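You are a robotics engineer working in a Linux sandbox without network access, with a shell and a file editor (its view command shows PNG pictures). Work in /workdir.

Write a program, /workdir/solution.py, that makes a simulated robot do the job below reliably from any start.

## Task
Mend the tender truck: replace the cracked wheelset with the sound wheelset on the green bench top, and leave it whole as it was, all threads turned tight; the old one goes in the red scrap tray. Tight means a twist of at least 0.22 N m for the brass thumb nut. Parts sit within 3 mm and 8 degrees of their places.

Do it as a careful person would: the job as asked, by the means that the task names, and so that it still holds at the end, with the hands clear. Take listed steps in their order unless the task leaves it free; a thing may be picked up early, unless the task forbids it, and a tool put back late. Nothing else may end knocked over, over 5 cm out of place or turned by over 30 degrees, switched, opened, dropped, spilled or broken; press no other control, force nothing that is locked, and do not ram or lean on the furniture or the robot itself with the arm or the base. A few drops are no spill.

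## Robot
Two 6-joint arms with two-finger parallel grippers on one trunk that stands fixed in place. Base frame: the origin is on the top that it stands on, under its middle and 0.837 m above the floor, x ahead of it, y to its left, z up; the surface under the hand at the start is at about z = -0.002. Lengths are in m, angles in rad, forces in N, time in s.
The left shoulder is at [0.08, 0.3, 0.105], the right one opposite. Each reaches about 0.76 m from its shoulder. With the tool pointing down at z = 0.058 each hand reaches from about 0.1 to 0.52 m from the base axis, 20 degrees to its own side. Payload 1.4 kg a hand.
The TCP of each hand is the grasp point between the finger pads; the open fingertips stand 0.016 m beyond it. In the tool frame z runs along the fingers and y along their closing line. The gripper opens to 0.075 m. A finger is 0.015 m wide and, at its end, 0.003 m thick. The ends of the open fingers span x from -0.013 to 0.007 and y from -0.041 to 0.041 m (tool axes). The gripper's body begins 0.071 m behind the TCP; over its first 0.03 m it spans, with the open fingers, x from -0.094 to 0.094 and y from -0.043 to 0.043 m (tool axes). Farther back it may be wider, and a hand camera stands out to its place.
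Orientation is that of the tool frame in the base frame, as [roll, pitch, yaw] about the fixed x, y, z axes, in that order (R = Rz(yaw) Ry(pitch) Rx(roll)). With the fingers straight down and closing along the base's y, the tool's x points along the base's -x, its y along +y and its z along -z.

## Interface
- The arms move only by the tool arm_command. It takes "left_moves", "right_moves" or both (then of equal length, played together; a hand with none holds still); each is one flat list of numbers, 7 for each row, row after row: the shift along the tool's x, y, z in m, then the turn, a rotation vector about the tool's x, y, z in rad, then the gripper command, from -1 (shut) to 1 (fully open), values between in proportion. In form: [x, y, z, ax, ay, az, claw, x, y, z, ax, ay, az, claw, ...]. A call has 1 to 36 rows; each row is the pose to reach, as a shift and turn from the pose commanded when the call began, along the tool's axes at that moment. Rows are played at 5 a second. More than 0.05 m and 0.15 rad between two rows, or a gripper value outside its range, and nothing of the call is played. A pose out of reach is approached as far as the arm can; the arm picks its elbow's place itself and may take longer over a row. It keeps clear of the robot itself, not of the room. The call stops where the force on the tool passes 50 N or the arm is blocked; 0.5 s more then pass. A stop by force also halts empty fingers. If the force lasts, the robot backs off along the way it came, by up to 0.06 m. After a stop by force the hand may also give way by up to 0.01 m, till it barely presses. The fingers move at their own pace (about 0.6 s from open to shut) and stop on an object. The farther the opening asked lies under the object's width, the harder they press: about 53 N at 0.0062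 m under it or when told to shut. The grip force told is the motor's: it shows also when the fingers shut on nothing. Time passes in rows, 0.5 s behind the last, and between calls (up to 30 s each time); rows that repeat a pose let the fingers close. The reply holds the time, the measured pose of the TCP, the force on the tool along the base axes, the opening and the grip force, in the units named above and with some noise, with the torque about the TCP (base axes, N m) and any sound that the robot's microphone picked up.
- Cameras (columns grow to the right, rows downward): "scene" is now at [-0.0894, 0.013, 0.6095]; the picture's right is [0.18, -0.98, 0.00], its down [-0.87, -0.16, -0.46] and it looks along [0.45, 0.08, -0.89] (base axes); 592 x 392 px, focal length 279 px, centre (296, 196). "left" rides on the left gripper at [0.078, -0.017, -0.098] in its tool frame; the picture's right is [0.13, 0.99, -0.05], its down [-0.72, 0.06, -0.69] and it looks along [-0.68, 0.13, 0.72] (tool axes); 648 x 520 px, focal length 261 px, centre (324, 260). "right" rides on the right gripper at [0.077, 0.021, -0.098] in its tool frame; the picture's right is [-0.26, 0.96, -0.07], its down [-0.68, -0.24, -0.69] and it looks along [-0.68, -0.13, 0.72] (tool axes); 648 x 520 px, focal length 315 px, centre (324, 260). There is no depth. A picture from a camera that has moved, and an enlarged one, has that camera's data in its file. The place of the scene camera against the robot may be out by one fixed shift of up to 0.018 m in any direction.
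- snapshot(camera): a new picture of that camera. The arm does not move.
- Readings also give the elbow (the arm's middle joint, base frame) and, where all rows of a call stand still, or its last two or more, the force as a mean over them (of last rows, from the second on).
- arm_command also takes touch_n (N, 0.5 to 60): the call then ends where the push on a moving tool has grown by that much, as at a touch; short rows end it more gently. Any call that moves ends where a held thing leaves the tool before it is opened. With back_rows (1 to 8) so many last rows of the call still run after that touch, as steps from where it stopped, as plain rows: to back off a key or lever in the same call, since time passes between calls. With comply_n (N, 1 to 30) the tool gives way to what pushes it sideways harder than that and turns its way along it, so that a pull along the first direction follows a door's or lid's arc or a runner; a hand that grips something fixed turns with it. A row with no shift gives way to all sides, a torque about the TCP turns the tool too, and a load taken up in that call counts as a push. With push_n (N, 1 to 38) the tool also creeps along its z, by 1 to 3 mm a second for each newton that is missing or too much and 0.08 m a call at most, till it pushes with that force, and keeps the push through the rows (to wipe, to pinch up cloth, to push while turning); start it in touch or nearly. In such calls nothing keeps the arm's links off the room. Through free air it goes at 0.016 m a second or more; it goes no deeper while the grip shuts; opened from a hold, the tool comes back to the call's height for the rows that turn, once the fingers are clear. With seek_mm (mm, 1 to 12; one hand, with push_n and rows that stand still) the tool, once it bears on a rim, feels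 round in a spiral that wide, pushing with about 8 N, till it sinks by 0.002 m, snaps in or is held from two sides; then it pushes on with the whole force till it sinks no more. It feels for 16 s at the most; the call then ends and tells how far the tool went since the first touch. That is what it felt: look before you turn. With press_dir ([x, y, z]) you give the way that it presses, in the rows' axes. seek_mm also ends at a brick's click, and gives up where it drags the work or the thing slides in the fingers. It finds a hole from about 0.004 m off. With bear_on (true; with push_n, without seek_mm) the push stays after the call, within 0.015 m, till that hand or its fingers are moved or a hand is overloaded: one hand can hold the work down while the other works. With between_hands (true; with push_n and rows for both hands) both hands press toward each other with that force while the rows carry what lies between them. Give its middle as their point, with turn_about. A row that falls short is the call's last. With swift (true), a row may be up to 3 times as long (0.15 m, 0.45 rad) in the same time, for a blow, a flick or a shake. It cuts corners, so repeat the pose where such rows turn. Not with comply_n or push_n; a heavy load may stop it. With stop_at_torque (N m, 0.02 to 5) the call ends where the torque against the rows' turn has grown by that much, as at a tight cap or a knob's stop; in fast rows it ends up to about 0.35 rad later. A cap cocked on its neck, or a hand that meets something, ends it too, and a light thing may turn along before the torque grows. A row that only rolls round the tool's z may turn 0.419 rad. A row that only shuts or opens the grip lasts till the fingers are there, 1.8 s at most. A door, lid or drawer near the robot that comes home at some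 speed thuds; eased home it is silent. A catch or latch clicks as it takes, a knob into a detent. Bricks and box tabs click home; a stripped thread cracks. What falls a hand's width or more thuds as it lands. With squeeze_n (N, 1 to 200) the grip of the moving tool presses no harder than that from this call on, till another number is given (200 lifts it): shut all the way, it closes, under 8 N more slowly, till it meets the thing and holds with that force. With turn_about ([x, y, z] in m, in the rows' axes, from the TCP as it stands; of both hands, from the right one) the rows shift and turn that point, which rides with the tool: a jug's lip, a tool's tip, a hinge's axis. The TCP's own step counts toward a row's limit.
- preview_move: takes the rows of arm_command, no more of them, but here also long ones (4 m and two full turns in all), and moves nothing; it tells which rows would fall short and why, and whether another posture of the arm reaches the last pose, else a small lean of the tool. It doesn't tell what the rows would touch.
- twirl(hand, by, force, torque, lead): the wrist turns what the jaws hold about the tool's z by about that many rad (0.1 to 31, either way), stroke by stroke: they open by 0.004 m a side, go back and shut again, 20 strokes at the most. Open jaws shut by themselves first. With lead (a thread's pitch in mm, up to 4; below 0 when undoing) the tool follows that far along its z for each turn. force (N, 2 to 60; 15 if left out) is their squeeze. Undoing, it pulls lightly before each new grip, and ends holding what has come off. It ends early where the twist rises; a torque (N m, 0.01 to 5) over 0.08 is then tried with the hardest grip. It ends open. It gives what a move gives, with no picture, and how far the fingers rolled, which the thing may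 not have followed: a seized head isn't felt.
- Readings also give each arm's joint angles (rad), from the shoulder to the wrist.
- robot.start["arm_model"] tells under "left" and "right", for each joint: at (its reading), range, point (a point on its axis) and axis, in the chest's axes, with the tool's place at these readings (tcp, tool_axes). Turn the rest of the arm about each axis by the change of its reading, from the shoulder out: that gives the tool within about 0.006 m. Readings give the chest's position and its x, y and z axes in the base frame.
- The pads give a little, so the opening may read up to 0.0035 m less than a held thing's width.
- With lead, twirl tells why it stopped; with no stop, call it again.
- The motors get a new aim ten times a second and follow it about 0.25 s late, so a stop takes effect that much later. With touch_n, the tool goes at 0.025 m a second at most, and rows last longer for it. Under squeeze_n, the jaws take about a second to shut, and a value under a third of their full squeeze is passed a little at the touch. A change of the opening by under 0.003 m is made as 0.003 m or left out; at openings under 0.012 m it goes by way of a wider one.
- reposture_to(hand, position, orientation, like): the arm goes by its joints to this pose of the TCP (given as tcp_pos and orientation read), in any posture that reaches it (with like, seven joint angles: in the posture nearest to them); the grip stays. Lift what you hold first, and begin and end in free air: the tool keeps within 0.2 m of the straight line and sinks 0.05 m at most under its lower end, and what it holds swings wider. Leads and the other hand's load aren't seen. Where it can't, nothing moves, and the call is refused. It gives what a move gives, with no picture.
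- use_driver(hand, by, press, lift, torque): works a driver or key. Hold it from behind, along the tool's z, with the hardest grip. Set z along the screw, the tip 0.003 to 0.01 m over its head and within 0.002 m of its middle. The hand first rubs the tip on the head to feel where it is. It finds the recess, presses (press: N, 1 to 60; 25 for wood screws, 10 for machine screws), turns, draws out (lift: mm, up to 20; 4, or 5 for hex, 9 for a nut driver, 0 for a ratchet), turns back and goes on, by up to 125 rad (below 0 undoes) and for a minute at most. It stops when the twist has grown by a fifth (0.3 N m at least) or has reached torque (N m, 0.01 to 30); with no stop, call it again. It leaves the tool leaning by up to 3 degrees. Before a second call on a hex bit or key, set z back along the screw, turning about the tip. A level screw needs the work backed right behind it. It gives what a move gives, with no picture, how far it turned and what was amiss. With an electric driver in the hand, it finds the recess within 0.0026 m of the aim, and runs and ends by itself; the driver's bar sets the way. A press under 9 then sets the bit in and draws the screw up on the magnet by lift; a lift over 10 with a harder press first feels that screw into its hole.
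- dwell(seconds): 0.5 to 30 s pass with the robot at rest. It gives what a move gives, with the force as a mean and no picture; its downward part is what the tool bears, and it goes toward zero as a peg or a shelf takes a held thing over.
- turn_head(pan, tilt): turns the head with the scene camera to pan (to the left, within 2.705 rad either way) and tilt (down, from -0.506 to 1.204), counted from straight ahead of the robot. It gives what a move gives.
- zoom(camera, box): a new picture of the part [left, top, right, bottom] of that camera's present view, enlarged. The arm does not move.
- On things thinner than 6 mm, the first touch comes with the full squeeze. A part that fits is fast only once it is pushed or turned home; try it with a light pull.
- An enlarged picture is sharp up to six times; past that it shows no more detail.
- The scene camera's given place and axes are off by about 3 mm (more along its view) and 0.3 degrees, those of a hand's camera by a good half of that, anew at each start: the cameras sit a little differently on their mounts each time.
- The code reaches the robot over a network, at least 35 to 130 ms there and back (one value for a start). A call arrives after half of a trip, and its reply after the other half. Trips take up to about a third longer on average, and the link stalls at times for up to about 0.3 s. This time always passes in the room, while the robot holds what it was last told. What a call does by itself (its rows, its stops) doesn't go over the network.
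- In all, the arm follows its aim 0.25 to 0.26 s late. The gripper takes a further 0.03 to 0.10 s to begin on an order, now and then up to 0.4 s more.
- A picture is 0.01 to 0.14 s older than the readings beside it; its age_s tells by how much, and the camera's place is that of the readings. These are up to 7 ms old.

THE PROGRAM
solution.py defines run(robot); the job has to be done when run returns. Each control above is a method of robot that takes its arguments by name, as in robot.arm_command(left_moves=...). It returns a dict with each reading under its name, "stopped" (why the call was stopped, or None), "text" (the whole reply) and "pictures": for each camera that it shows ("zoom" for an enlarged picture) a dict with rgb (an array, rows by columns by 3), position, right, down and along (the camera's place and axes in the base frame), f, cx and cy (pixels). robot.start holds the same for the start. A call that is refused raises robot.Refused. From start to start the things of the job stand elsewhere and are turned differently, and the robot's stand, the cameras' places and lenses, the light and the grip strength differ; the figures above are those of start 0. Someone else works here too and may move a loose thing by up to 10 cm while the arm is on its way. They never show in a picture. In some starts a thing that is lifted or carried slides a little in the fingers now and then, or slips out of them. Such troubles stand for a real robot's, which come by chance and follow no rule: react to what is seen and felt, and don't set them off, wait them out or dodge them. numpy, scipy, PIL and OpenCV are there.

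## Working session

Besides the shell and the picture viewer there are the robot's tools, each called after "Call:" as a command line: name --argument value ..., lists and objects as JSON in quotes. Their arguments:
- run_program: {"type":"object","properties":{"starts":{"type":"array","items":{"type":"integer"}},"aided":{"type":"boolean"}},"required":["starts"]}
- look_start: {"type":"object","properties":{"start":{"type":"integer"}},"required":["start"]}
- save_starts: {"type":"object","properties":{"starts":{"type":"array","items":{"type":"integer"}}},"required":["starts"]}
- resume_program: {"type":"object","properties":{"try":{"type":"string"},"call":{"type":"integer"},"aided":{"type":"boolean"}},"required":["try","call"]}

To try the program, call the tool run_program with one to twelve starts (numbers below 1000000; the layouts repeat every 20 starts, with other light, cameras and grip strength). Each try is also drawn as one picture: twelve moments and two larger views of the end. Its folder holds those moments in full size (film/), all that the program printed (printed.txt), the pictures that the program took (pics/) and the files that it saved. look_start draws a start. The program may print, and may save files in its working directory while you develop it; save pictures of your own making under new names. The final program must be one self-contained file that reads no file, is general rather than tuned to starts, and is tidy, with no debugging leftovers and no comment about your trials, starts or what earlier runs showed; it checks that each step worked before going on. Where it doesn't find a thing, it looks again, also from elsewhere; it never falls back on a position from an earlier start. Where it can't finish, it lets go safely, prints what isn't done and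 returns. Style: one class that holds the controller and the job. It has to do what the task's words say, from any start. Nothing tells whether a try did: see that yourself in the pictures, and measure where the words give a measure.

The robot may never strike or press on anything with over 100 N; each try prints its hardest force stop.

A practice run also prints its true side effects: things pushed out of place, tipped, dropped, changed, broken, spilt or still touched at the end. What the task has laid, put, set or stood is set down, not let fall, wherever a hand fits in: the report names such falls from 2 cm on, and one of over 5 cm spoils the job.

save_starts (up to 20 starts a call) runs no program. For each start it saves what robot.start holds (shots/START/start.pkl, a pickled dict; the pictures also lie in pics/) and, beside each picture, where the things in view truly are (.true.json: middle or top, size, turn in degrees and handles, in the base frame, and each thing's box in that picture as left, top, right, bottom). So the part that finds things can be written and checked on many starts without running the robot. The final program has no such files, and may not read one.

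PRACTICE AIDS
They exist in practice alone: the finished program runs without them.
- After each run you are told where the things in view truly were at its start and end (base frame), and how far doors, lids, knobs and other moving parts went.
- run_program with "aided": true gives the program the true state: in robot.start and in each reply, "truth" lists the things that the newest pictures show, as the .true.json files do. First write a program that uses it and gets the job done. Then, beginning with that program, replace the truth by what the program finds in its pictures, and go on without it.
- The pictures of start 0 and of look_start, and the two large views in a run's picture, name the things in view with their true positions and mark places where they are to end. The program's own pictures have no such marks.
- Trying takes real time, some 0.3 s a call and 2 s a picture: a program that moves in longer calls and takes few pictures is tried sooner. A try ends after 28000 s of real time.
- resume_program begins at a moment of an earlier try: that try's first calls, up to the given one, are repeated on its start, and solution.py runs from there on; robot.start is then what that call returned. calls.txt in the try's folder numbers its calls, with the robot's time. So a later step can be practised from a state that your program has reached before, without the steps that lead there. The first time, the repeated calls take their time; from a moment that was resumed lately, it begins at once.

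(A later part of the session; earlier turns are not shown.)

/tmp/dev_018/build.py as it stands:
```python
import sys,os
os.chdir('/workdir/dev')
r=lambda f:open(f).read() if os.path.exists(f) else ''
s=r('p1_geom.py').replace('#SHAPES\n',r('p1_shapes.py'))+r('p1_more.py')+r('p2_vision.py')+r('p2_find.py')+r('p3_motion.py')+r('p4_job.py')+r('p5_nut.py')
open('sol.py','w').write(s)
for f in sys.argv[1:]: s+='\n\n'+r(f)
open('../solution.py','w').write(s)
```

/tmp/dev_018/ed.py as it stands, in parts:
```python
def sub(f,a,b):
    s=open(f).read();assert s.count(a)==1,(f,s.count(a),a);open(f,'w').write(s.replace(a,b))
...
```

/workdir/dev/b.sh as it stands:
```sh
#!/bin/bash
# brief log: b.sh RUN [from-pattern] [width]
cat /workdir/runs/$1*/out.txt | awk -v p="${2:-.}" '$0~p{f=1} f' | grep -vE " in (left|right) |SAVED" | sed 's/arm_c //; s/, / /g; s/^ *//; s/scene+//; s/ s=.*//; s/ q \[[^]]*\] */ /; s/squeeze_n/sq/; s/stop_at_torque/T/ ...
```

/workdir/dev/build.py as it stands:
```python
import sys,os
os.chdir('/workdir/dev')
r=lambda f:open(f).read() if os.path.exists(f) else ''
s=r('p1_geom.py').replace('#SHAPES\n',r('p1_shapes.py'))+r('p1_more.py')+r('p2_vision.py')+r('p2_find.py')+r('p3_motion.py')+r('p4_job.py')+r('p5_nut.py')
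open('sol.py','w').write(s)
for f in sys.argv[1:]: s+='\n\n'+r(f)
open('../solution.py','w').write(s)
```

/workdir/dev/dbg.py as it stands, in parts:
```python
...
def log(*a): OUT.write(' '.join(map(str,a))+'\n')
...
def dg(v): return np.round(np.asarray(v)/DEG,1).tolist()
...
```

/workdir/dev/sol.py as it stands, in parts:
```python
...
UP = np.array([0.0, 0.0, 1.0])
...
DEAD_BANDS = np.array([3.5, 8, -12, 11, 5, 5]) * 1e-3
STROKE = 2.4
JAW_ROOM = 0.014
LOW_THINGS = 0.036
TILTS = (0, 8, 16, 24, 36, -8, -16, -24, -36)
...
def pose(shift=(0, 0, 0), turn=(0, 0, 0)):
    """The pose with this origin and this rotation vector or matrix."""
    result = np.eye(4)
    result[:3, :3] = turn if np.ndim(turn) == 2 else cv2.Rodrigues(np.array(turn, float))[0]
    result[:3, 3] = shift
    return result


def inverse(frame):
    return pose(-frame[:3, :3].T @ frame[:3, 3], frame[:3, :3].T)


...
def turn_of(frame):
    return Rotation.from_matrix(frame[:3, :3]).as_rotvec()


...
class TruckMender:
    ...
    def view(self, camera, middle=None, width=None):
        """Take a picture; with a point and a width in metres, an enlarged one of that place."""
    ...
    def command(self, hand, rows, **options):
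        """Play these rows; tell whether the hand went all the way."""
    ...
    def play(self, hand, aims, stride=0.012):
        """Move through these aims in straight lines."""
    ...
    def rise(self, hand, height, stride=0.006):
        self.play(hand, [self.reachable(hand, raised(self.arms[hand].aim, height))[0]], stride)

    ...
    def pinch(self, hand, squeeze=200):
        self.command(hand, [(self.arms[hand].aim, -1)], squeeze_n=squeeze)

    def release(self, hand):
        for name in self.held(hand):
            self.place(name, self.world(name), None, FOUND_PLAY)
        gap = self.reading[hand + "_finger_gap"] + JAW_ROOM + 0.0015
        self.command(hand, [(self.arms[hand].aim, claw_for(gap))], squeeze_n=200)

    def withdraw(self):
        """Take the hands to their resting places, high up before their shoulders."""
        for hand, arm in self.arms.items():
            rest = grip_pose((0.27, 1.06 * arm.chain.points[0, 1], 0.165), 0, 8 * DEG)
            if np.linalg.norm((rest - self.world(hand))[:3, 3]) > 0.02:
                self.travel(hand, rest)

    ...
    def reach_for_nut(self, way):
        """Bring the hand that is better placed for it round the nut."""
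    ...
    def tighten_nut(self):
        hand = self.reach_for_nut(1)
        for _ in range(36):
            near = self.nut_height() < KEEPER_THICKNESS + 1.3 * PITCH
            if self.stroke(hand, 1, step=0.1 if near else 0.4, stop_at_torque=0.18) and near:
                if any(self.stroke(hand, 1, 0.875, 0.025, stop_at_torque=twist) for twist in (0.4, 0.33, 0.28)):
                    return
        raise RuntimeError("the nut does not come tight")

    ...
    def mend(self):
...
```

```bash
cd /workdir/dev; cat > xd.py <<'EOF'
def trial(m):
    m.mend()
    if m.frames['nut'].parent!='truck': return
    log('STEP gauge')
    h=m.reach_for_nut(1);arm=m.arms[h];start=arm.aim;m.pinch(h);r0=arm.read;first=None
    for k in range(26):
        aim=start@pose(turn=0.025*k*UP)
        m.command(h,[(aim,-1)]*4)
        tz=m.reading[h+'_ft_torque'][2];roll=turn_of(inverse(r0)@arm.read)[2]
        m.view('scene')
        y={t['name']:t['yaw'] for t in m.robot.truth if 'yaw' in t}
        if 'brass thumb nut' not in y or 'maple keeper plate' not in y:
            m.view(h);y.update({t['name']:t['yaw'] for t in m.robot.truth if 'yaw' in t})
        rel=y.get('brass thumb nut',np.nan)-y.get('maple keeper plate',np.nan)
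        first=rel if first is None else first
        d=(first-rel+180)%360-180
        log('GAUGE',k,'Tz',tz,'roll',dg(roll),'nut',d)
        if d>=5 or tz>0.58:break
    m.play(h,[arm.read]);m.release(h);m.rise(h,0.025);m.withdraw()
EOF
python3 build.py dbg.py xd.py
```

```text
(no output)
```

Call:
run_program --starts '[77,78,79,80,81,82,83,84]' --aided true

```text
start 77: the program ran to its end; ended at 863 s after 1030 calls; force stops 0; side effects: none; picture: runs/032_start77/film.png
truly, at the start (base frame, m): sound wheelset middle [0.333, -0.036, 0.048], turned -90.0 degrees; sound wheelset middle [0.346, -0.336, 0.025], turned -61.0 degrees; maple keeper plate middle [0.333, -0.093, 0.058], turned -90.0 degrees; brass thumb nut middle [0.333, -0.093, 0.071], turned -90.0 degrees; cracked wheelset middle [0.332, -0.15, 0.048], turned -90.0 degrees; red scrap tray top [0.332, 0.148, -0.001], turned -89.0 degrees; notched wheelset holder middle [0.346, -0.335, 0.013], turned -61.0 degrees; round smokebox front middle [0.419, -0.433, 0.019], turned -36.0 degrees; red scrap tray middle [0.332, 0.148, 0.009], turned -89.0 degrees; tender truck leaflet middle [0.599, -0.198, 0.129], turned -84.0 degrees; walnut tender truck middle [0.333, -0.093, 0.039], turned -90.0 degrees; brass bell middle [0.195, -0.557, 0.022], turned -83.0 degrees; tall oak dome middle [0.202, -0.614, 0.026], turned -83.0 degrees; long dowel-hole holder middle [0.205, -0.639, 0.003], turned -83.0 degrees; red headlamp middle [0.209, -0.672, 0.021], turned 7.0 degrees; banded locomotive boiler middle [0.349, -0.724, 0.051], turned -99.0 degrees
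truly, at the end (base frame, m): sound wheelset middle [0.335, -0.036, 0.048], turned -91.0 degrees; sound wheelset middle [0.332, -0.149, 0.048], turned 89.0 degrees; maple keeper plate middle [0.332, -0.093, 0.058], turned -91.0 degrees; brass thumb nut middle [0.333, -0.093, 0.071], turned -78.0 degrees; cracked wheelset middle [0.344, 0.136, 0.026], turned -60.0 degrees; notched wheelset holder middle [0.346, -0.336, 0.013], turned -61.0 degrees; round smokebox front middle [0.419, -0.433, 0.019], turned -36.0 degrees; red scrap tray middle [0.332, 0.148, 0.009], turned -89.0 degrees; walnut tender truck middle [0.333, -0.093, 0.039], turned -91.0 degrees; brass bell middle [0.195, -0.557, 0.022], turned -83.0 degrees; tall oak dome middle [0.202, -0.614, 0.026], turned -83.0 degrees; tender truck leaflet middle [0.599, -0.198, 0.129], turned -84.0 degrees; long dowel-hole holder middle [0.205, -0.639, 0.003], turned -83.0 degrees; red headlamp middle [0.209, -0.672, 0.021], turned 7.0 degrees; banded locomotive boiler middle [0.349, -0.724, 0.051], turned -99.0 degrees
The truck is mended, and the cracked wheelset lies in the scrap tray.

start 78: the program ran to its end; ended at 931 s after 942 calls; force stops 0; side effects: none; picture: runs/032_start78/film.png
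truly, at the start (base frame, m): sound wheelset middle [0.334, 0.063, 0.053], turned -84.0 degrees; sound wheelset middle [0.265, -0.187, 0.029], turned -56.0 degrees; maple keeper plate middle [0.341, 0.006, 0.063], turned -84.0 degrees; brass thumb nut middle [0.341, 0.006, 0.076], turned -84.0 degrees; cracked wheelset middle [0.347, -0.052, 0.053], turned -84.0 degrees; red scrap tray top [0.309, 0.253, 0.002], turned -88.0 degrees; red scrap tray middle [0.309, 0.253, 0.012], turned -88.0 degrees; round smokebox front middle [0.484, -0.383, 0.022], turned -33.0 degrees; notched wheelset holder middle [0.265, -0.188, 0.016], turned -56.0 degrees; tender truck leaflet middle [0.585, 0.088, 0.131], turned -71.0 degrees; tall oak dome middle [0.26, -0.525, 0.03], turned -68.0 degrees; long dowel-hole holder middle [0.27, -0.549, 0.007], turned -68.0 degrees; walnut tender truck middle [0.341, 0.006, 0.043], turned -84.0 degrees; red headlamp middle [0.282, -0.579, 0.025], turned 22.0 degrees; banded locomotive boiler middle [0.484, -0.641, 0.056], turned -86.0 degrees
truly, at the end (base frame, m): sound wheelset middle [0.335, 0.063, 0.052], turned -84.0 degrees; sound wheelset middle [0.348, -0.051, 0.052], turned 96.0 degrees; maple keeper plate middle [0.341, 0.006, 0.063], turned -84.0 degrees; brass thumb nut middle [0.341, 0.006, 0.076], turned -16.0 degrees; cracked wheelset middle [0.321, 0.255, 0.03], turned -58.0 degrees; red scrap tray top [0.309, 0.253, 0.002], turned -88.0 degrees; red scrap tray middle [0.309, 0.253, 0.012], turned -88.0 degrees; notched wheelset holder middle [0.265, -0.188, 0.016], turned -56.0 degrees; brass bell middle [0.239, -0.471, 0.026], turned -68.0 degrees; tall oak dome middle [0.26, -0.525, 0.03], turned -68.0 degrees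; round smokebox front middle [0.484, -0.383, 0.022], turned -33.0 degrees; long dowel-hole holder middle [0.27, -0.549, 0.007], turned -68.0 degrees; red headlamp middle [0.282, -0.579, 0.025], turned 22.0 degrees; walnut tender truck middle [0.341, 0.006, 0.043], turned -84.0 degrees; tender truck leaflet middle [0.585, 0.088, 0.131], turned -71.0 degrees; banded locomotive boiler middle [0.484, -0.641, 0.056], turned -86.0 degrees
The truck is mended, and the cracked wheelset lies in the scrap tray.

start 79: the program ran to its end; ended at 725 s after 866 calls; force stops 0; side effects: none; picture: runs/032_start79/film.png
truly, at the start (base frame, m): sound wheelset middle [0.321, -0.006, 0.044], turned -91.0 degrees; sound wheelset middle [0.169, -0.19, 0.021], turned -72.0 degrees; maple keeper plate middle [0.32, -0.061, 0.054], turned -91.0 degrees; brass thumb nut middle [0.32, -0.061, 0.066], turned -91.0 degrees; cracked wheelset middle [0.319, -0.117, 0.044], turned -91.0 degrees; red scrap tray top [0.299, 0.175, -0.005], turned -91.0 degrees; round smokebox front middle [0.359, -0.454, 0.015], turned -47.0 degrees; red scrap tray middle [0.299, 0.175, 0.004], turned -91.0 degrees; tender truck leaflet middle [0.592, -0.163, 0.114], turned -92.0 degrees; walnut tender truck middle [0.32, -0.061, 0.034], turned -91.0 degrees; notched wheelset holder middle [0.169, -0.191, 0.009], turned -72.0 degrees; brass bell middle [0.213, -0.562, 0.018], turned -111.0 degrees; tall oak dome middle [0.193, -0.613, 0.022], turned -111.0 degrees; long dowel-hole holder middle [0.184, -0.636, 0.0], turned -111.0 degrees; red headlamp middle [0.172, -0.665, 0.017], turned -21.0 degrees
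truly, at the end (base frame, m): sound wheelset middle [0.32, -0.006, 0.044], turned -92.0 degrees; sound wheelset middle [0.319, -0.117, 0.044], turned -91.0 degrees; maple keeper plate middle [0.32, -0.061, 0.054], turned -91.0 degrees; brass thumb nut middle [0.32, -0.062, 0.066], turned -41.0 degrees; cracked wheelset middle [0.302, 0.171, 0.021], turned -90.0 degrees; red scrap tray top [0.299, 0.175, -0.005], turned -91.0 degrees; notched wheelset holder middle [0.169, -0.191, 0.009], turned -72.0 degrees; red scrap tray middle [0.299, 0.175, 0.004], turned -91.0 degrees; round smokebox front middle [0.359, -0.454, 0.015], turned -47.0 degrees; brass bell middle [0.213, -0.562, 0.018], turned -111.0 degrees; walnut tender truck middle [0.32, -0.062, 0.034], turned -91.0 degrees; tender truck leaflet middle [0.592, -0.163, 0.114], turned -92.0 degrees; long dowel-hole holder middle [0.184, -0.636, 0.0], turned -111.0 degrees
The truck is mended, and the cracked wheelset lies in the scrap tray.

start 80: the program ran to its end; ended at 874 s after 905 calls; force stops 0; side effects: none; picture: runs/032_start80/film.png
truly, at the start (base frame, m): sound wheelset middle [0.315, 0.077, 0.052], turned -94.0 degrees; sound wheelset middle [0.167, -0.179, 0.029], turned -68.0 degrees; maple keeper plate middle [0.311, 0.019, 0.063], turned -94.0 degrees; brass thumb nut middle [0.311, 0.019, 0.075], turned -94.0 degrees; cracked wheelset middle [0.307, -0.039, 0.052], turned -94.0 degrees; red scrap tray top [0.318, 0.274, 0.002], turned -96.0 degrees; round smokebox front middle [0.36, -0.318, 0.024], turned -81.0 degrees; red scrap tray middle [0.318, 0.274, 0.012], turned -96.0 degrees; tender truck leaflet middle [0.534, 0.057, 0.16], turned -91.0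 degrees; notched wheelset holder middle [0.167, -0.179, 0.016], turned -68.0 degrees; walnut tender truck middle [0.311, 0.019, 0.042], turned -94.0 degrees; brass bell middle [0.102, -0.492, 0.028], turned -85.0 degrees; tall oak dome middle [0.107, -0.549, 0.033], turned -85.0 degrees; banded locomotive boiler middle [0.327, -0.677, 0.061], turned -115.0 degrees; long dowel-hole holder middle [0.11, -0.575, 0.008], turned -85.0 degrees; locomotive boiler leaflet middle [0.57, -0.686, 0.16], turned -94.0 degrees
truly, at the end (base frame, m): sound wheelset middle [0.315, 0.077, 0.052], turned -94.0 degrees; sound wheelset middle [0.306, -0.038, 0.052], turned -95.0 degrees; maple keeper plate middle [0.311, 0.019, 0.063], turned -94.0 degrees; brass thumb nut middle [0.311, 0.019, 0.075], turned -16.0 degrees; cracked wheelset middle [0.322, 0.276, 0.029], turned 54.0 degrees; red scrap tray top [0.318, 0.274, 0.002], turned -96.0 degrees; round smokebox front middle [0.36, -0.318, 0.024], turned -81.0 degrees; red scrap tray middle [0.318, 0.274, 0.012], turned -96.0 degrees; notched wheelset holder middle [0.167, -0.179, 0.016], turned -68.0 degrees; tall oak dome middle [0.107, -0.549, 0.033], turned -85.0 degrees; walnut tender truck middle [0.311, 0.019, 0.042], turned -94.0 degrees; long dowel-hole holder middle [0.11, -0.575, 0.008], turned -85.0 degrees; tender truck leaflet middle [0.534, 0.057, 0.16], turned -91.0 degrees; banded locomotive boiler middle [0.327, -0.677, 0.061], turned -115.0 degrees
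The truck is mended, and the cracked wheelset lies in the scrap tray.

start 81: the program ran to its end; ended at 762 s after 847 calls; force stops 0; side effects: none; picture: runs/032_start81/film.png
truly, at the start (base frame, m): sound wheelset middle [0.285, 0.011, 0.046], turned -92.0 degrees; sound wheelset middle [0.177, -0.231, 0.024], turned -71.0 degrees; maple keeper plate middle [0.283, -0.043, 0.055], turned -92.0 degrees; brass thumb nut middle [0.283, -0.043, 0.067], turned -92.0 degrees; cracked wheelset middle [0.281, -0.096, 0.046], turned -92.0 degrees; red scrap tray top [0.294, 0.16, -0.001], turned -93.0 degrees; tender truck leaflet middle [0.499, -0.14, 0.122], turned -93.0 degrees; round smokebox front middle [0.288, -0.427, 0.016], turned -80.0 degrees; red scrap tray middle [0.294, 0.16, 0.008], turned -93.0 degrees; notched wheelset holder middle [0.178, -0.231, 0.012], turned -71.0 degrees; walnut tender truck middle [0.283, -0.043, 0.036], turned -92.0 degrees; brass bell middle [0.161, -0.466, 0.02], turned -92.0 degrees; tall oak dome middle [0.159, -0.517, 0.024], turned -92.0 degrees; long dowel-hole holder middle [0.158, -0.539, 0.003], turned -92.0 degrees; red headlamp middle [0.157, -0.568, 0.019], turned -2.0 degrees; banded locomotive boiler middle [0.284, -0.655, 0.047], turned -92.0 degrees
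truly, at the end (base frame, m): sound wheelset middle [0.285, 0.011, 0.046], turned -93.0 degrees; sound wheelset middle [0.28, -0.096, 0.046], turned -92.0 degrees; maple keeper plate middle [0.283, -0.043, 0.055], turned -92.0 degrees; brass thumb nut middle [0.283, -0.043, 0.067], turned -50.0 degrees; cracked wheelset middle [0.288, 0.153, 0.024], turned -93.0 degrees; red scrap tray top [0.294, 0.16, -0.001], turned -93.0 degrees; notched wheelset holder middle [0.178, -0.231, 0.012], turned -71.0 degrees; round smokebox front middle [0.288, -0.427, 0.016], turned -80.0 degrees; red scrap tray middle [0.294, 0.16, 0.008], turned -93.0 degrees; brass bell middle [0.161, -0.466, 0.02], turned -92.0 degrees; tall oak dome middle [0.159, -0.517, 0.024], turned -92.0 degrees; tender truck leaflet middle [0.499, -0.14, 0.122], turned -93.0 degrees; walnut tender truck middle [0.283, -0.043, 0.036], turned -93.0 degrees; long dowel-hole holder middle [0.158, -0.539, 0.003], turned -92.0 degrees; banded locomotive boiler middle [0.284, -0.655, 0.047], turned -92.0 degrees
The truck is mended, and the cracked wheelset lies in the scrap tray.

start 82: the program ran to its end; ended at 769 s after 884 calls; force stops 0; side effects: none; picture: runs/032_start82/film.png
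truly, at the start (base frame, m): sound wheelset middle [0.332, 0.019, 0.051], turned -89.0 degrees; sound wheelset middle [0.362, -0.201, 0.028], turned -69.0 degrees; maple keeper plate middle [0.334, -0.037, 0.061], turned -89.0 degrees; brass thumb nut middle [0.334, -0.037, 0.073], turned -89.0 degrees; cracked wheelset middle [0.335, -0.093, 0.051], turned -89.0 degrees; red scrap tray top [0.327, 0.206, 0.003], turned -94.0 degrees; notched wheelset holder middle [0.362, -0.201, 0.016], turned -69.0 degrees; red scrap tray middle [0.327, 0.206, 0.012], turned -94.0 degrees; round smokebox front middle [0.459, -0.445, 0.025], turned -113.0 degrees; walnut tender truck middle [0.334, -0.037, 0.041], turned -89.0 degrees; brass bell middle [0.252, -0.549, 0.028], turned -125.0 degrees; tender truck leaflet middle [0.571, -0.025, 0.153], turned -78.0 degrees; tall oak dome middle [0.222, -0.593, 0.032], turned -125.0 degrees; long dowel-hole holder middle [0.208, -0.612, 0.008], turned -125.0 degrees; red headlamp middle [0.191, -0.636, 0.027], turned -35.0 degrees; locomotive boiler leaflet middle [0.614, -0.681, 0.153], turned -85.0 degrees
truly, at the end (base frame, m): sound wheelset middle [0.333, 0.018, 0.051], turned -89.0 degrees; sound wheelset middle [0.335, -0.093, 0.051], turned 91.0 degrees; maple keeper plate middle [0.334, -0.037, 0.061], turned -89.0 degrees; brass thumb nut middle [0.334, -0.037, 0.073], turned -44.0 degrees; cracked wheelset middle [0.338, 0.203, 0.029], turned -64.0 degrees; red scrap tray top [0.327, 0.206, 0.003], turned -94.0 degrees; red scrap tray middle [0.327, 0.206, 0.012], turned -94.0 degrees; notched wheelset holder middle [0.362, -0.201, 0.016], turned -69.0 degrees; brass bell middle [0.252, -0.549, 0.028], turned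 -125.0 degrees; round smokebox front middle [0.459, -0.445, 0.025], turned -113.0 degrees; tall oak dome middle [0.222, -0.593, 0.032], turned -125.0 degrees; long dowel-hole holder middle [0.208, -0.612, 0.008], turned -125.0 degrees; walnut tender truck middle [0.334, -0.037, 0.041], turned -89.0 degrees; red headlamp middle [0.191, -0.636, 0.027], turned -35.0 degrees; tender truck leaflet middle [0.571, -0.025, 0.153], turned -78.0 degrees; banded locomotive boiler middle [0.403, -0.733, 0.06], turned -99.0 degrees
The truck is mended, and the cracked wheelset lies in the scrap tray.

start 83: the program ran to its end; ended at 766 s after 881 calls; force stops 0; side effects: none; picture: runs/032_start83/film.png
truly, at the start (base frame, m): sound wheelset middle [0.311, 0.022, 0.044], turned -94.0 degrees; sound wheelset middle [0.243, -0.245, 0.021], turned 59.0 degrees; maple keeper plate middle [0.307, -0.033, 0.054], turned -94.0 degrees; brass thumb nut middle [0.307, -0.033, 0.066], turned -94.0 degrees; cracked wheelset middle [0.303, -0.089, 0.044], turned -94.0 degrees; red scrap tray top [0.331, 0.203, -0.004], turned -95.0 degrees; round smokebox front middle [0.332, -0.37, 0.014], turned -69.0 degrees; red scrap tray middle [0.331, 0.203, 0.005], turned -95.0 degrees; notched wheelset holder middle [0.243, -0.244, 0.009], turned -121.0 degrees; tender truck leaflet middle [0.569, -0.077, 0.112], turned -98.0 degrees; walnut tender truck middle [0.307, -0.033, 0.034], turned -94.0 degrees; brass bell middle [0.119, -0.488, 0.017], turned -86.0 degrees; banded locomotive boiler middle [0.332, -0.652, 0.044], turned -86.0 degrees; long dowel-hole holder middle [0.125, -0.568, 0.0], turned -86.0 degrees; locomotive boiler leaflet middle [0.554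, -0.711, 0.112], turned -94.0 degrees
truly, at the end (base frame, m): sound wheelset middle [0.311, 0.022, 0.044], turned -95.0 degrees; sound wheelset middle [0.302, -0.089, 0.044], turned 85.0 degrees; maple keeper plate middle [0.307, -0.033, 0.054], turned -95.0 degrees; brass thumb nut middle [0.307, -0.033, 0.066], turned 174.0 degrees; cracked wheelset middle [0.337, 0.202, 0.022], turned -66.0 degrees; notched wheelset holder middle [0.243, -0.245, 0.009], turned -121.0 degrees; round smokebox front middle [0.332, -0.37, 0.014], turned -69.0 degrees; red scrap tray middle [0.331, 0.203, 0.005], turned -95.0 degrees; walnut tender truck middle [0.307, -0.033, 0.034], turned -94.0 degrees; long dowel-hole holder middle [0.125, -0.568, 0.0], turned -86.0 degrees; banded locomotive boiler middle [0.332, -0.652, 0.044], turned -86.0 degrees; tender truck leaflet middle [0.569, -0.077, 0.112], turned -98.0 degrees
The truck is mended, and the cracked wheelset lies in the scrap tray.

start 84: the program ran to its end; ended at 753 s after 898 calls; force stops 0; side effects: none; picture: runs/032_start84/film.png
truly, at the start (base frame, m): sound wheelset middle [0.253, 0.028, 0.047], turned -89.0 degrees; sound wheelset middle [0.219, -0.216, 0.025], turned 72.0 degrees; maple keeper plate middle [0.254, -0.026, 0.056], turned -89.0 degrees; brass thumb nut middle [0.254, -0.026, 0.068], turned -89.0 degrees; cracked wheelset middle [0.255, -0.079, 0.047], turned -89.0 degrees; red scrap tray top [0.234, 0.202, 0.0], turned -79.0 degrees; round smokebox front middle [0.296, -0.343, 0.018], turned -64.0 degrees; notched wheelset holder middle [0.219, -0.216, 0.013], turned -108.0 degrees; red scrap tray middle [0.234, 0.202, 0.008], turned -79.0 degrees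; long dowel-hole holder middle [0.187, -0.488, 0.005], turned -70.0 degrees; tender truck leaflet middle [0.464, -0.092, 0.12], turned -90.0 degrees; walnut tender truck middle [0.254, -0.026, 0.038], turned -89.0 degrees; banded locomotive boiler middle [0.331, -0.614, 0.049], turned -96.0 degrees; locomotive boiler leaflet middle [0.542, -0.632, 0.12], turned -89.0 degrees
truly, at the end (base frame, m): sound wheelset middle [0.253, 0.028, 0.047], turned -89.0 degrees; sound wheelset middle [0.254, -0.079, 0.047], turned 90.0 degrees; maple keeper plate middle [0.254, -0.025, 0.056], turned -89.0 degrees; brass thumb nut middle [0.254, -0.025, 0.068], turned -58.0 degrees; cracked wheelset middle [0.236, 0.2, 0.025], turned -79.0 degrees; red scrap tray top [0.234, 0.202, 0.0], turned -79.0 degrees; round smokebox front middle [0.296, -0.343, 0.018], turned -64.0 degrees; notched wheelset holder middle [0.219, -0.216, 0.013], turned -108.0 degrees; red scrap tray middle [0.234, 0.202, 0.008], turned -79.0 degrees; tall oak dome middle [0.179, -0.467, 0.026], turned -70.0 degrees; long dowel-hole holder middle [0.187, -0.488, 0.005], turned -70.0 degrees; red headlamp middle [0.197, -0.516, 0.021], turned 20.0 degrees; tender truck leaflet middle [0.464, -0.092, 0.12], turned -90.0 degrees; banded locomotive boiler middle [0.331, -0.614, 0.049], turned -96.0 degrees; walnut tender truck middle [0.254, -0.025, 0.038], turned -89.0 degrees; locomotive boiler leaflet middle [0.542, -0.632, 0.12], turned -89.0 degrees
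The truck is mended, and the cracked wheelset lies in the scrap tray.
```

```bash
cd /workdir/dev; python3 sm.py 032; for d in ../runs/032_*; do echo $d; grep GAUGE $d/out.txt | awk '{printf "%s/%s/%s  ", $4,$6,$8} END{print ""}'; done
```

```text
start77 |und@20 |nut>be@157 TROUBLE@259(nut does not come) ->truck |und@260 |nut>be@301 |kee>be@411 |cra>tr@482 |spa>tr@543 |kee>tr@613 |nut>tr@705 |tig@841 |gau@974 real 1021 s
start78 |und@19 |nut>be@162 |kee>be@266 TROUBLE@310(keeper is not where) |kee>be@310 ->bench |kee>be@326 |cra>tr@326 |spa>tr@389 |kee>tr@471 |nut>tr@565 |tig@690 |gau@903 real 1030 s
start79 |und@19 |nut>be@144 |kee>be@269 |cra>tr@334 |spa>tr@397 |kee>tr@457 |nut>tr@555 |tig@693 |gau@814 real 868 s
start80 |und@19 |nut>be@156 |kee>be@280 |cra>tr@347 |spa>tr@399 |kee>tr@462 |nut>tr@563 |tig@674 |gau@845 real 995 s
start81 |und@20 |nut>be@151 |kee>be@287 |cra>tr@353 |spa>tr@413 |kee>tr@458 |nut>tr@558 |tig@673 |gau@806 real 919 s
start82 |und@19 |nut>be@156 |kee>be@266 |cra>tr@330 |spa>tr@386 |kee>tr@461 |nut>tr@569 |tig@683 |gau@848 real 885 s
start83 |und@19 |nut>be@138 |kee>be@264 |cra>tr@327 |spa>tr@380 |kee>tr@442 |nut>tr@543 |tig@671 |gau@827 real 939 s
start84 |und@19 |nut>be@150 |kee>be@283 |cra>tr@350 |spa>tr@407 |kee>tr@471 |nut>tr@577 |tig@694 |gau@862 real 854 s
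../runs/032_start77
0.01/0.0/0.0  0.13/0.5/-1.0  0.27/0.9/-1.0  0.25/2.3/-1.0  0.24/3.5/-1.0  0.25/5.1/-1.0  0.21/6.6/-1.0  0.13/8.6/0.0  0.15/10.0/0.0  0.18/11.0/0.0  0.22/12.2/0.0  0.28/13.3/0.0  0.37/14.4/0.0  0.46/15.3/1.0  0.42/16.4/1.0  0.5/17.9/3.0  0.48/19.0/4.0  0.49/20.4/5.0  
../runs/032_start78
-0.01/0.0/0.0  0.14/0.5/-1.0  0.31/0.8/0.0  0.38/1.5/0.0  0.39/2.7/1.0  0.42/3.9/3.0  0.5/5.0/4.0  0.41/6.7/5.0  
../runs/032_start79
0.0/0.0/0.0  0.16/0.3/0.0  0.25/0.7/0.0  0.39/1.4/0.0  0.36/3.0/0.0  0.36/4.1/1.0  0.28/6.1/1.0  0.3/7.8/1.0  0.23/9.0/1.0  0.29/10.2/1.0  0.29/11.6/1.0  0.34/12.6/2.0  0.41/13.9/2.0  0.43/15.3/3.0  0.41/16.3/4.0  0.43/17.7/5.0  
../runs/032_start80
-0.01/0.0/0.0  0.12/0.2/0.0  0.28/0.7/0.0  0.36/1.5/1.0  0.36/2.9/1.0  0.31/4.2/1.0  0.3/5.6/1.0  0.26/7.2/1.0  0.23/9.1/1.0  0.2/10.5/2.0  0.17/12.6/2.0  0.16/13.8/2.0  0.12/15.2/2.0  0.21/16.5/2.0  0.22/17.7/2.0  0.32/18.5/2.0  0.37/19.1/2.0  0.39/20.5/3.0  0.45/21.8/4.0  0.48/23.1/5.0  
../runs/032_start81
0.0/0.0/0.0  0.08/0.2/0.0  0.28/0.6/-1.0  0.36/1.2/0.0  0.45/2.5/1.0  0.42/3.6/2.0  0.43/5.3/3.0  0.43/6.6/4.0  0.44/7.9/5.0  
../runs/032_start82
-0.06/0.0/0.0  0.18/0.3/0.0  0.32/0.5/0.0  0.37/1.4/1.0  0.41/2.8/2.0  0.41/3.7/3.0  0.45/5.1/4.0  0.49/6.5/5.0  
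../runs/032_start83
-0.02/0.0/0.0  0.11/0.3/0.0  0.18/0.7/0.0  0.32/1.3/0.0  0.31/2.9/0.0  0.28/4.3/0.0  0.27/6.2/0.0  0.19/7.8/0.0  0.22/9.4/0.0  0.19/10.5/0.0  0.22/12.1/1.0  0.28/13.0/1.0  0.35/14.1/1.0  0.46/14.9/1.0  0.41/16.4/2.0  0.45/17.6/4.0  0.47/18.8/5.0  
../runs/032_start84
0.04/0.0/0.0  0.14/0.5/0.0  0.3/0.8/0.0  0.31/1.7/1.0  0.38/3.1/2.0  0.42/4.0/3.0  0.46/5.1/4.0  0.41/6.4/5.0  
```

```bash
cd /workdir/dev; ./b.sh 032_start78 "STEP tighten" 150 | grep -E "^(spare|sound|keeper|STEP|TROUBLE)|'sq': 10|'T': 0.[234]" | head -40; ./b.sh 032_start77 "STEP undo" 110 | grep -E "^(nut|PULL|STEP|TROUBLE)" | sed -n 14,42p
```

```text
STEP tighten
817 795s r n36 aim[343.6 3.7 90.0] {'sq': 200 'T': 0.4} at [345.1 3.8 90.5] F [-0.4 0.7 -0.9] gap 27.0 57.0 stopped in row 11 (right hand): the torque
spare [54.0 -3.5 -5.5] [-0.0 0.0 -0.2] | true [0.344 -0.052 0.052] 96.0 11 err [1.7 0.1 -1.3]
sound [-54.0 -1.9 -5.2] [0.0 -0.0 -0.1] | true [0.333 0.063 0.052] -84.0 11 err [1.4 0.1 -0.9]
keeper [0.1 0.0 -0.1] [-0.0 -0.0 0.2] | true [0.341 0.006 0.063] -83.0 0 err [1.9 -0.2 -1.6]
spare [53.9 -3.2 -5.5] [-0.0 -0.0 0.0] | true [0.344 -0.052 0.052] 96.0 11 err [1.8 0.2 -1.2]
spare [53.8 -3.4 -5.5] [0.0 -0.0 -0.0] | true [0.344 -0.052 0.052] 96.0 11 err [1.7 0.4 -1.2]
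spare [53.8 -3.3 -5.5] [-0.1 0.0 -0.1] | true [0.344 -0.052 0.052] 96.0 11 err [1.7 0.3 -1.3]
spare [53.7 -3.3 -5.5] [-0.1 0.0 -0.0] | true [0.344 -0.052 0.052] 96.0 11 err [1.7 0.4 -1.2]
861 836s r n1 aim[314.6 -56.5 87.7] {'sq': 10} at [314.2 -56.7 88.2] F [-0.5 -0.1 0.0] gap 13.8 11.8 
spare [53.9 0.6 -5.4] [-0.0 0.0 -0.0] | true [0.348 -0.052 0.052] 96.0 11 err [1.9 0.7 -1.1]
sound [-53.9 -1.6 -5.5] [0.0 -0.0 -0.2] | true [0.333 0.063 0.052] -84.0 11 err [1.6 -0.0 -1.0]
sound [-53.9 -1.5 -5.5] [-0.0 0.0 -0.2] | true [0.333 0.063 0.052] -84.0 11 err [1.7 -0.0 -1.1]
sound [-54.0 -1.5 -5.5] [-0.1 0.0 -0.2] | true [0.333 0.063 0.052] -84.0 11 err [1.7 -0.0 -1.1]
sound [-54.0 -1.6 -5.5] [-0.1 0.0 -0.2] | true [0.333 0.063 0.052] -84.0 11 err [1.7 0.1 -1.1]
sound [-53.9 -1.5 -5.5] [-0.1 0.0 -0.2] | true [0.333 0.063 0.052] -84.0 11 err [1.7 -0.0 -1.2]
898 878s l n1 aim[306.0 67.6 90.8] {'sq': 10} at [304.5 68.8 88.5] F [0.0 -1.0 0.4] gap 13.9 7.1 
sound [-53.9 -0.1 -5.5] [0.0 -0.0 -0.2] | true [0.335 0.063 0.052] -84.0 11 err [1.2 0.1 -1.1]
STEP gauge
nut [-0.0 0.0 12.2] [-0.1 0.0 0.0] | true [0.333 -0.093 0.074] -79.0 0 err [-0.6 0.5 2.0]
nut [0.0 0.0 12.6] [-0.1 0.0 0.0] | true [0.333 -0.094 0.075] 58.0 0 err [-0.5 0.8 1.4]
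nut [-0.0 0.0 12.9] [-0.1 0.0 0.0] | true [0.333 -0.093 0.075] -166.0 0 err [-0.5 0.1 1.7]
nut [-0.1 0.0 12.9] [-0.1 0.0 -0.0] | true [0.333 -0.093 0.075] -166.0 0 err [-0.5 0.1 1.7]
nut [-0.0 0.0 13.2] [-0.1 0.0 -0.0] | true [0.333 -0.094 0.075] -29.0 0 err [-0.5 0.8 2.1]
nut [-0.0 0.0 13.6] [-0.1 0.0 -0.0] | true [0.333 -0.093 0.076] 107.0 0 err [-0.6 -0.2 1.5]
nut [-0.0 0.0 14.0] [-0.1 0.0 0.0] | true [0.333 -0.093 0.076] -116.0 0 err [-0.9 -0.0 1.9]
nut [-0.0 0.0 14.4] [-0.1 0.0 -0.0] | true [0.333 -0.093 0.077] 21.0 0 err [-0.7 -0.2 1.3]
nut [-0.0 0.0 14.8] [-0.1 0.0 -0.0] | true [0.333 -0.093 0.077] 157.0 0 err [-1.0 -0.0 1.7]
nut [-0.0 0.0 14.8] [-0.1 0.0 -0.0] | true [0.333 -0.093 0.077] 157.0 0 err [-1.0 -0.0 1.7]
nut [-0.1 0.1 15.2] [-0.1 -0.0 -0.0] | true [0.333 -0.093 0.077] -66.0 0 err [-0.6 0.1 2.2]
nut [0.1 0.0 15.6] [-0.1 0.1 0.0] | true [0.333 -0.094 0.077] 70.0 0 err [-0.7 0.8 2.6]
nut [-0.1 0.1 15.7] [-0.1 -0.0 -0.0] | true [0.334 -0.093 0.077] -152.0 0 err [-1.5 0.2 2.6]
nut [-0.0 -0.0 15.4] [-0.0 0.0 0.0] | true [0.333 -0.094 0.077] -16.0 0 err [-0.6 0.9 2.3]
STEP nut bench
nut [0.0 0.0 15.2] [-0.0 0.0 0.0] | true [0.333 -0.094 0.077] -16.0 0 err [-0.5 0.7 2.1]
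nut [0.0 0.0 15.2] [-0.0 0.0 0.0] | true [0.333 -0.094 0.077] -16.0 0 err [-0.7 0.8 2.2]
nut [0.1 0.0 15.2] [-0.1 0.0 0.0] | true [0.333 -0.094 0.077] -16.0 0 err [-0.4 0.7 1.9]
nut [0.0 0.0 15.3] [-0.1 -0.0 0.0] | true [0.333 -0.094 0.077] -16.0 0 err [-0.4 0.7 1.9]
nut [0.0 0.1 21.3] [-0.3 0.2 90.5] | true [0.333 -0.093 0.077] -15.0 0 err [-0.5 0.1 8.1]
PULL nut 21.3 truck -0.2 [0.2 -0.1 -0.0] true [(0.077 0) (0.039 0)]
nut [0.4 -0.4 16.9] [-1.2 0.6 90.4] | true [0.333 -0.093 0.079] -15.0 0 err [-1.0 0.2 2.0]
PULL nut 16.9 truck -0.2 [0.2 -0.2 0.0] true [(0.079 0) (0.039 0)]
TROUBLE Looking again: the nut does not come off the truck.
nut [0.0 0.0 15.4] [0.0 0.0 0.0] | true [0.333 -0.093 0.077] -15.0 0 err [-0.7 0.5 2.5]
STEP undo
nut [0.1 -0.1 15.0] [0.0 0.0 0.0] | true [0.333 -0.093 0.077] -15.0 0 err [-0.9 0.3 2.2]
nut [0.0 -0.1 15.0] [0.0 0.0 0.0] | true [0.333 -0.093 0.077] -15.0 0 err [-1.0 0.4 2.4]
nut [0.0 -0.1 15.0] [-0.0 0.1 0.0] | true [0.333 -0.093 0.077] -15.0 0 err [-1.0 0.4 2.3]
```

```bash
cd /workdir/dev; awk '/STEP nut bench/{f=1} f' ../runs/032_start77/out.txt | sed 's/, / /g' | cut -c1-190 | sed -n '1,2p;15,36p'; ls ../runs/032_start77/f25*
```

```text
STEP nut bench
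160 243s arm_c r n21 aim[266.7 -316.0 182.5]  at [268.0 -316.6 180.6] F [1.5 0.7 1.1] Tz -0.02 gap 41.1 0.1 q [1.45 -0.11]  
    nut in truck [0.1 0.0 15.2] [-0.1 0.0 0.0] | true [0.333 -0.094 0.077] -16.0 0 err [-0.4 0.7 1.9]
248 262s arm_c r n9 aim[331.7 -91.0 90.7]  at [331.5 -90.7 90.9] F [0.6 0.6 -0.7] Tz -0.01 gap 41.1 0.0 q [1.25 0.09]  
   fit@250 scene+right jig=0.85 truck=0.70 nut=0.94 keeper=0.94 cracked=0.77 sound=0.78 s=1.0467
    nut in right [0.4 -0.7 19.9] [-0.0 -0.2 120.4] hand err [1.0 -1.7 -0.0] [-3.3 -0.9 -0.1]
    nut in truck [0.0 0.0 15.3] [-0.1 -0.0 0.0] | true [0.333 -0.094 0.077] -16.0 0 err [-0.4 0.7 1.9]
251 264s arm_c r n1 aim[331.7 -91.0 90.7] {'squeeze_n': 200} at [331.5 -90.9 90.8] F [-0.6 -0.3 0.3] Tz 0.01 gap 25.5 55.1 q [1.25 0.09]  
252 265s arm_c r n3 aim[331.7 -91.0 99.7]  at [331.0 -90.6 97.7] F [-1.5 -0.7 -2.5] Tz -0.02 gap 26.3 0.5 q [1.28 0.09]  
   fit@254 scene+right jig=0.85 truck=0.60 nut=0.95 keeper=0.94 cracked=0.77 sound=0.77 s=1.0467
    nut in right [0.7 -0.0 20.1] [0.1 0.2 30.0] hand err [1.7 -2.1 -0.3] [-3.2 -0.9 -0.2]
    nut in truck [0.0 0.1 21.3] [-0.3 0.2 90.5] | true [0.333 -0.093 0.077] -15.0 0 err [-0.5 0.1 8.1]
    PULL nut 21.3 truck -0.2 [0.2 -0.1 -0.0] true [(0.077 0) (0.039 0)]
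255 267s arm_c r n3 aim[331.7 -91.0 106.0]  at [330.9 -91.0 99.6] F [-1.2 -0.7 -1.9] Tz 0.01 gap 25.4 54.6 q [1.3 0.09]  
   fit@257 scene+right jig=0.85 truck=0.63 nut=0.26 keeper=0.93 cracked=0.76 sound=0.78 s=1.0468
   fit@257 scene+right jig=0.84 truck=0.63 nut=0.26 keeper=0.93 cracked=0.76 sound=0.78 s=1.0469
   fit@257 right+scene jig=0.86 truck=0.64 nut=0.25 keeper=0.92 cracked=0.76 sound=0.77 s=1.0466
   fit@257 scene+right nut=0.97 s=1.0459
    nut in right [0.9 0.1 26.2] [0.2 0.8 30.0] hand err [1.7 -1.4 -0.6] [-3.1 -1.0 -0.1]
    nut in truck [0.4 -0.4 16.9] [-1.2 0.6 90.4] | true [0.333 -0.093 0.079] -15.0 0 err [-1.0 0.2 2.0]
    PULL nut 16.9 truck -0.2 [0.2 -0.2 0.0] true [(0.079 0) (0.039 0)]
258 273s arm_c r n8 aim[331.7 -91.0 90.7]  at [331.5 -90.3 96.9] F [3.8 3.0 6.7] Tz 0.0 gap 25.4 54.6 q [1.28 0.09]  
259 274s arm_c r n1 aim[331.7 -91.0 90.7] {'squeeze_n': 200} at [332.1 -90.1 93.8] F [0.7 1.4 1.9] Tz 0.0 gap 41.3 0.1 q [1.27 0.09]  
TROUBLE Looking again: the nut does not come off the truck.
../runs/032_start77/f250_0s.jpg
../runs/032_start77/f250_1r.jpg
../runs/032_start77/f254_0s.jpg
../runs/032_start77/f254_1r.jpg
../runs/032_start77/f257_0r.jpg
../runs/032_start77/f257_0s.jpg
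../runs/032_start77/f257_1r.jpg
../runs/032_start77/f257_1s.jpg
```

```bash
cd /workdir/dev; python3 - <<'EOF'
from ed import *
sub('p5_nut.py','for twist in (0.4, 0.33, 0.28)):','for twist in FINAL_TWISTS):')
sub('p1_geom.py','STROKE = 2.4\n','STROKE = 2.4\nFINAL_TWISTS = (0.46, 0.4, 0.33)  # N m as read; the wrist\'s own friction takes a part of it\n')
sub('xd.py','if d>=5 or tz>0.58:break','if d>=9 or tz>0.68:break')
EOF
python3 build.py dbg.py xd.py; grep -n FINAL_TWISTS sol.py
```

```text
24:FINAL_TWISTS = (0.46, 0.4, 0.33)  # N m as read; the wrist's own friction takes a part of it
1629:                if any(self.stroke(hand, 1, 0.875, 0.025, stop_at_torque=twist) for twist in FINAL_TWISTS):
```

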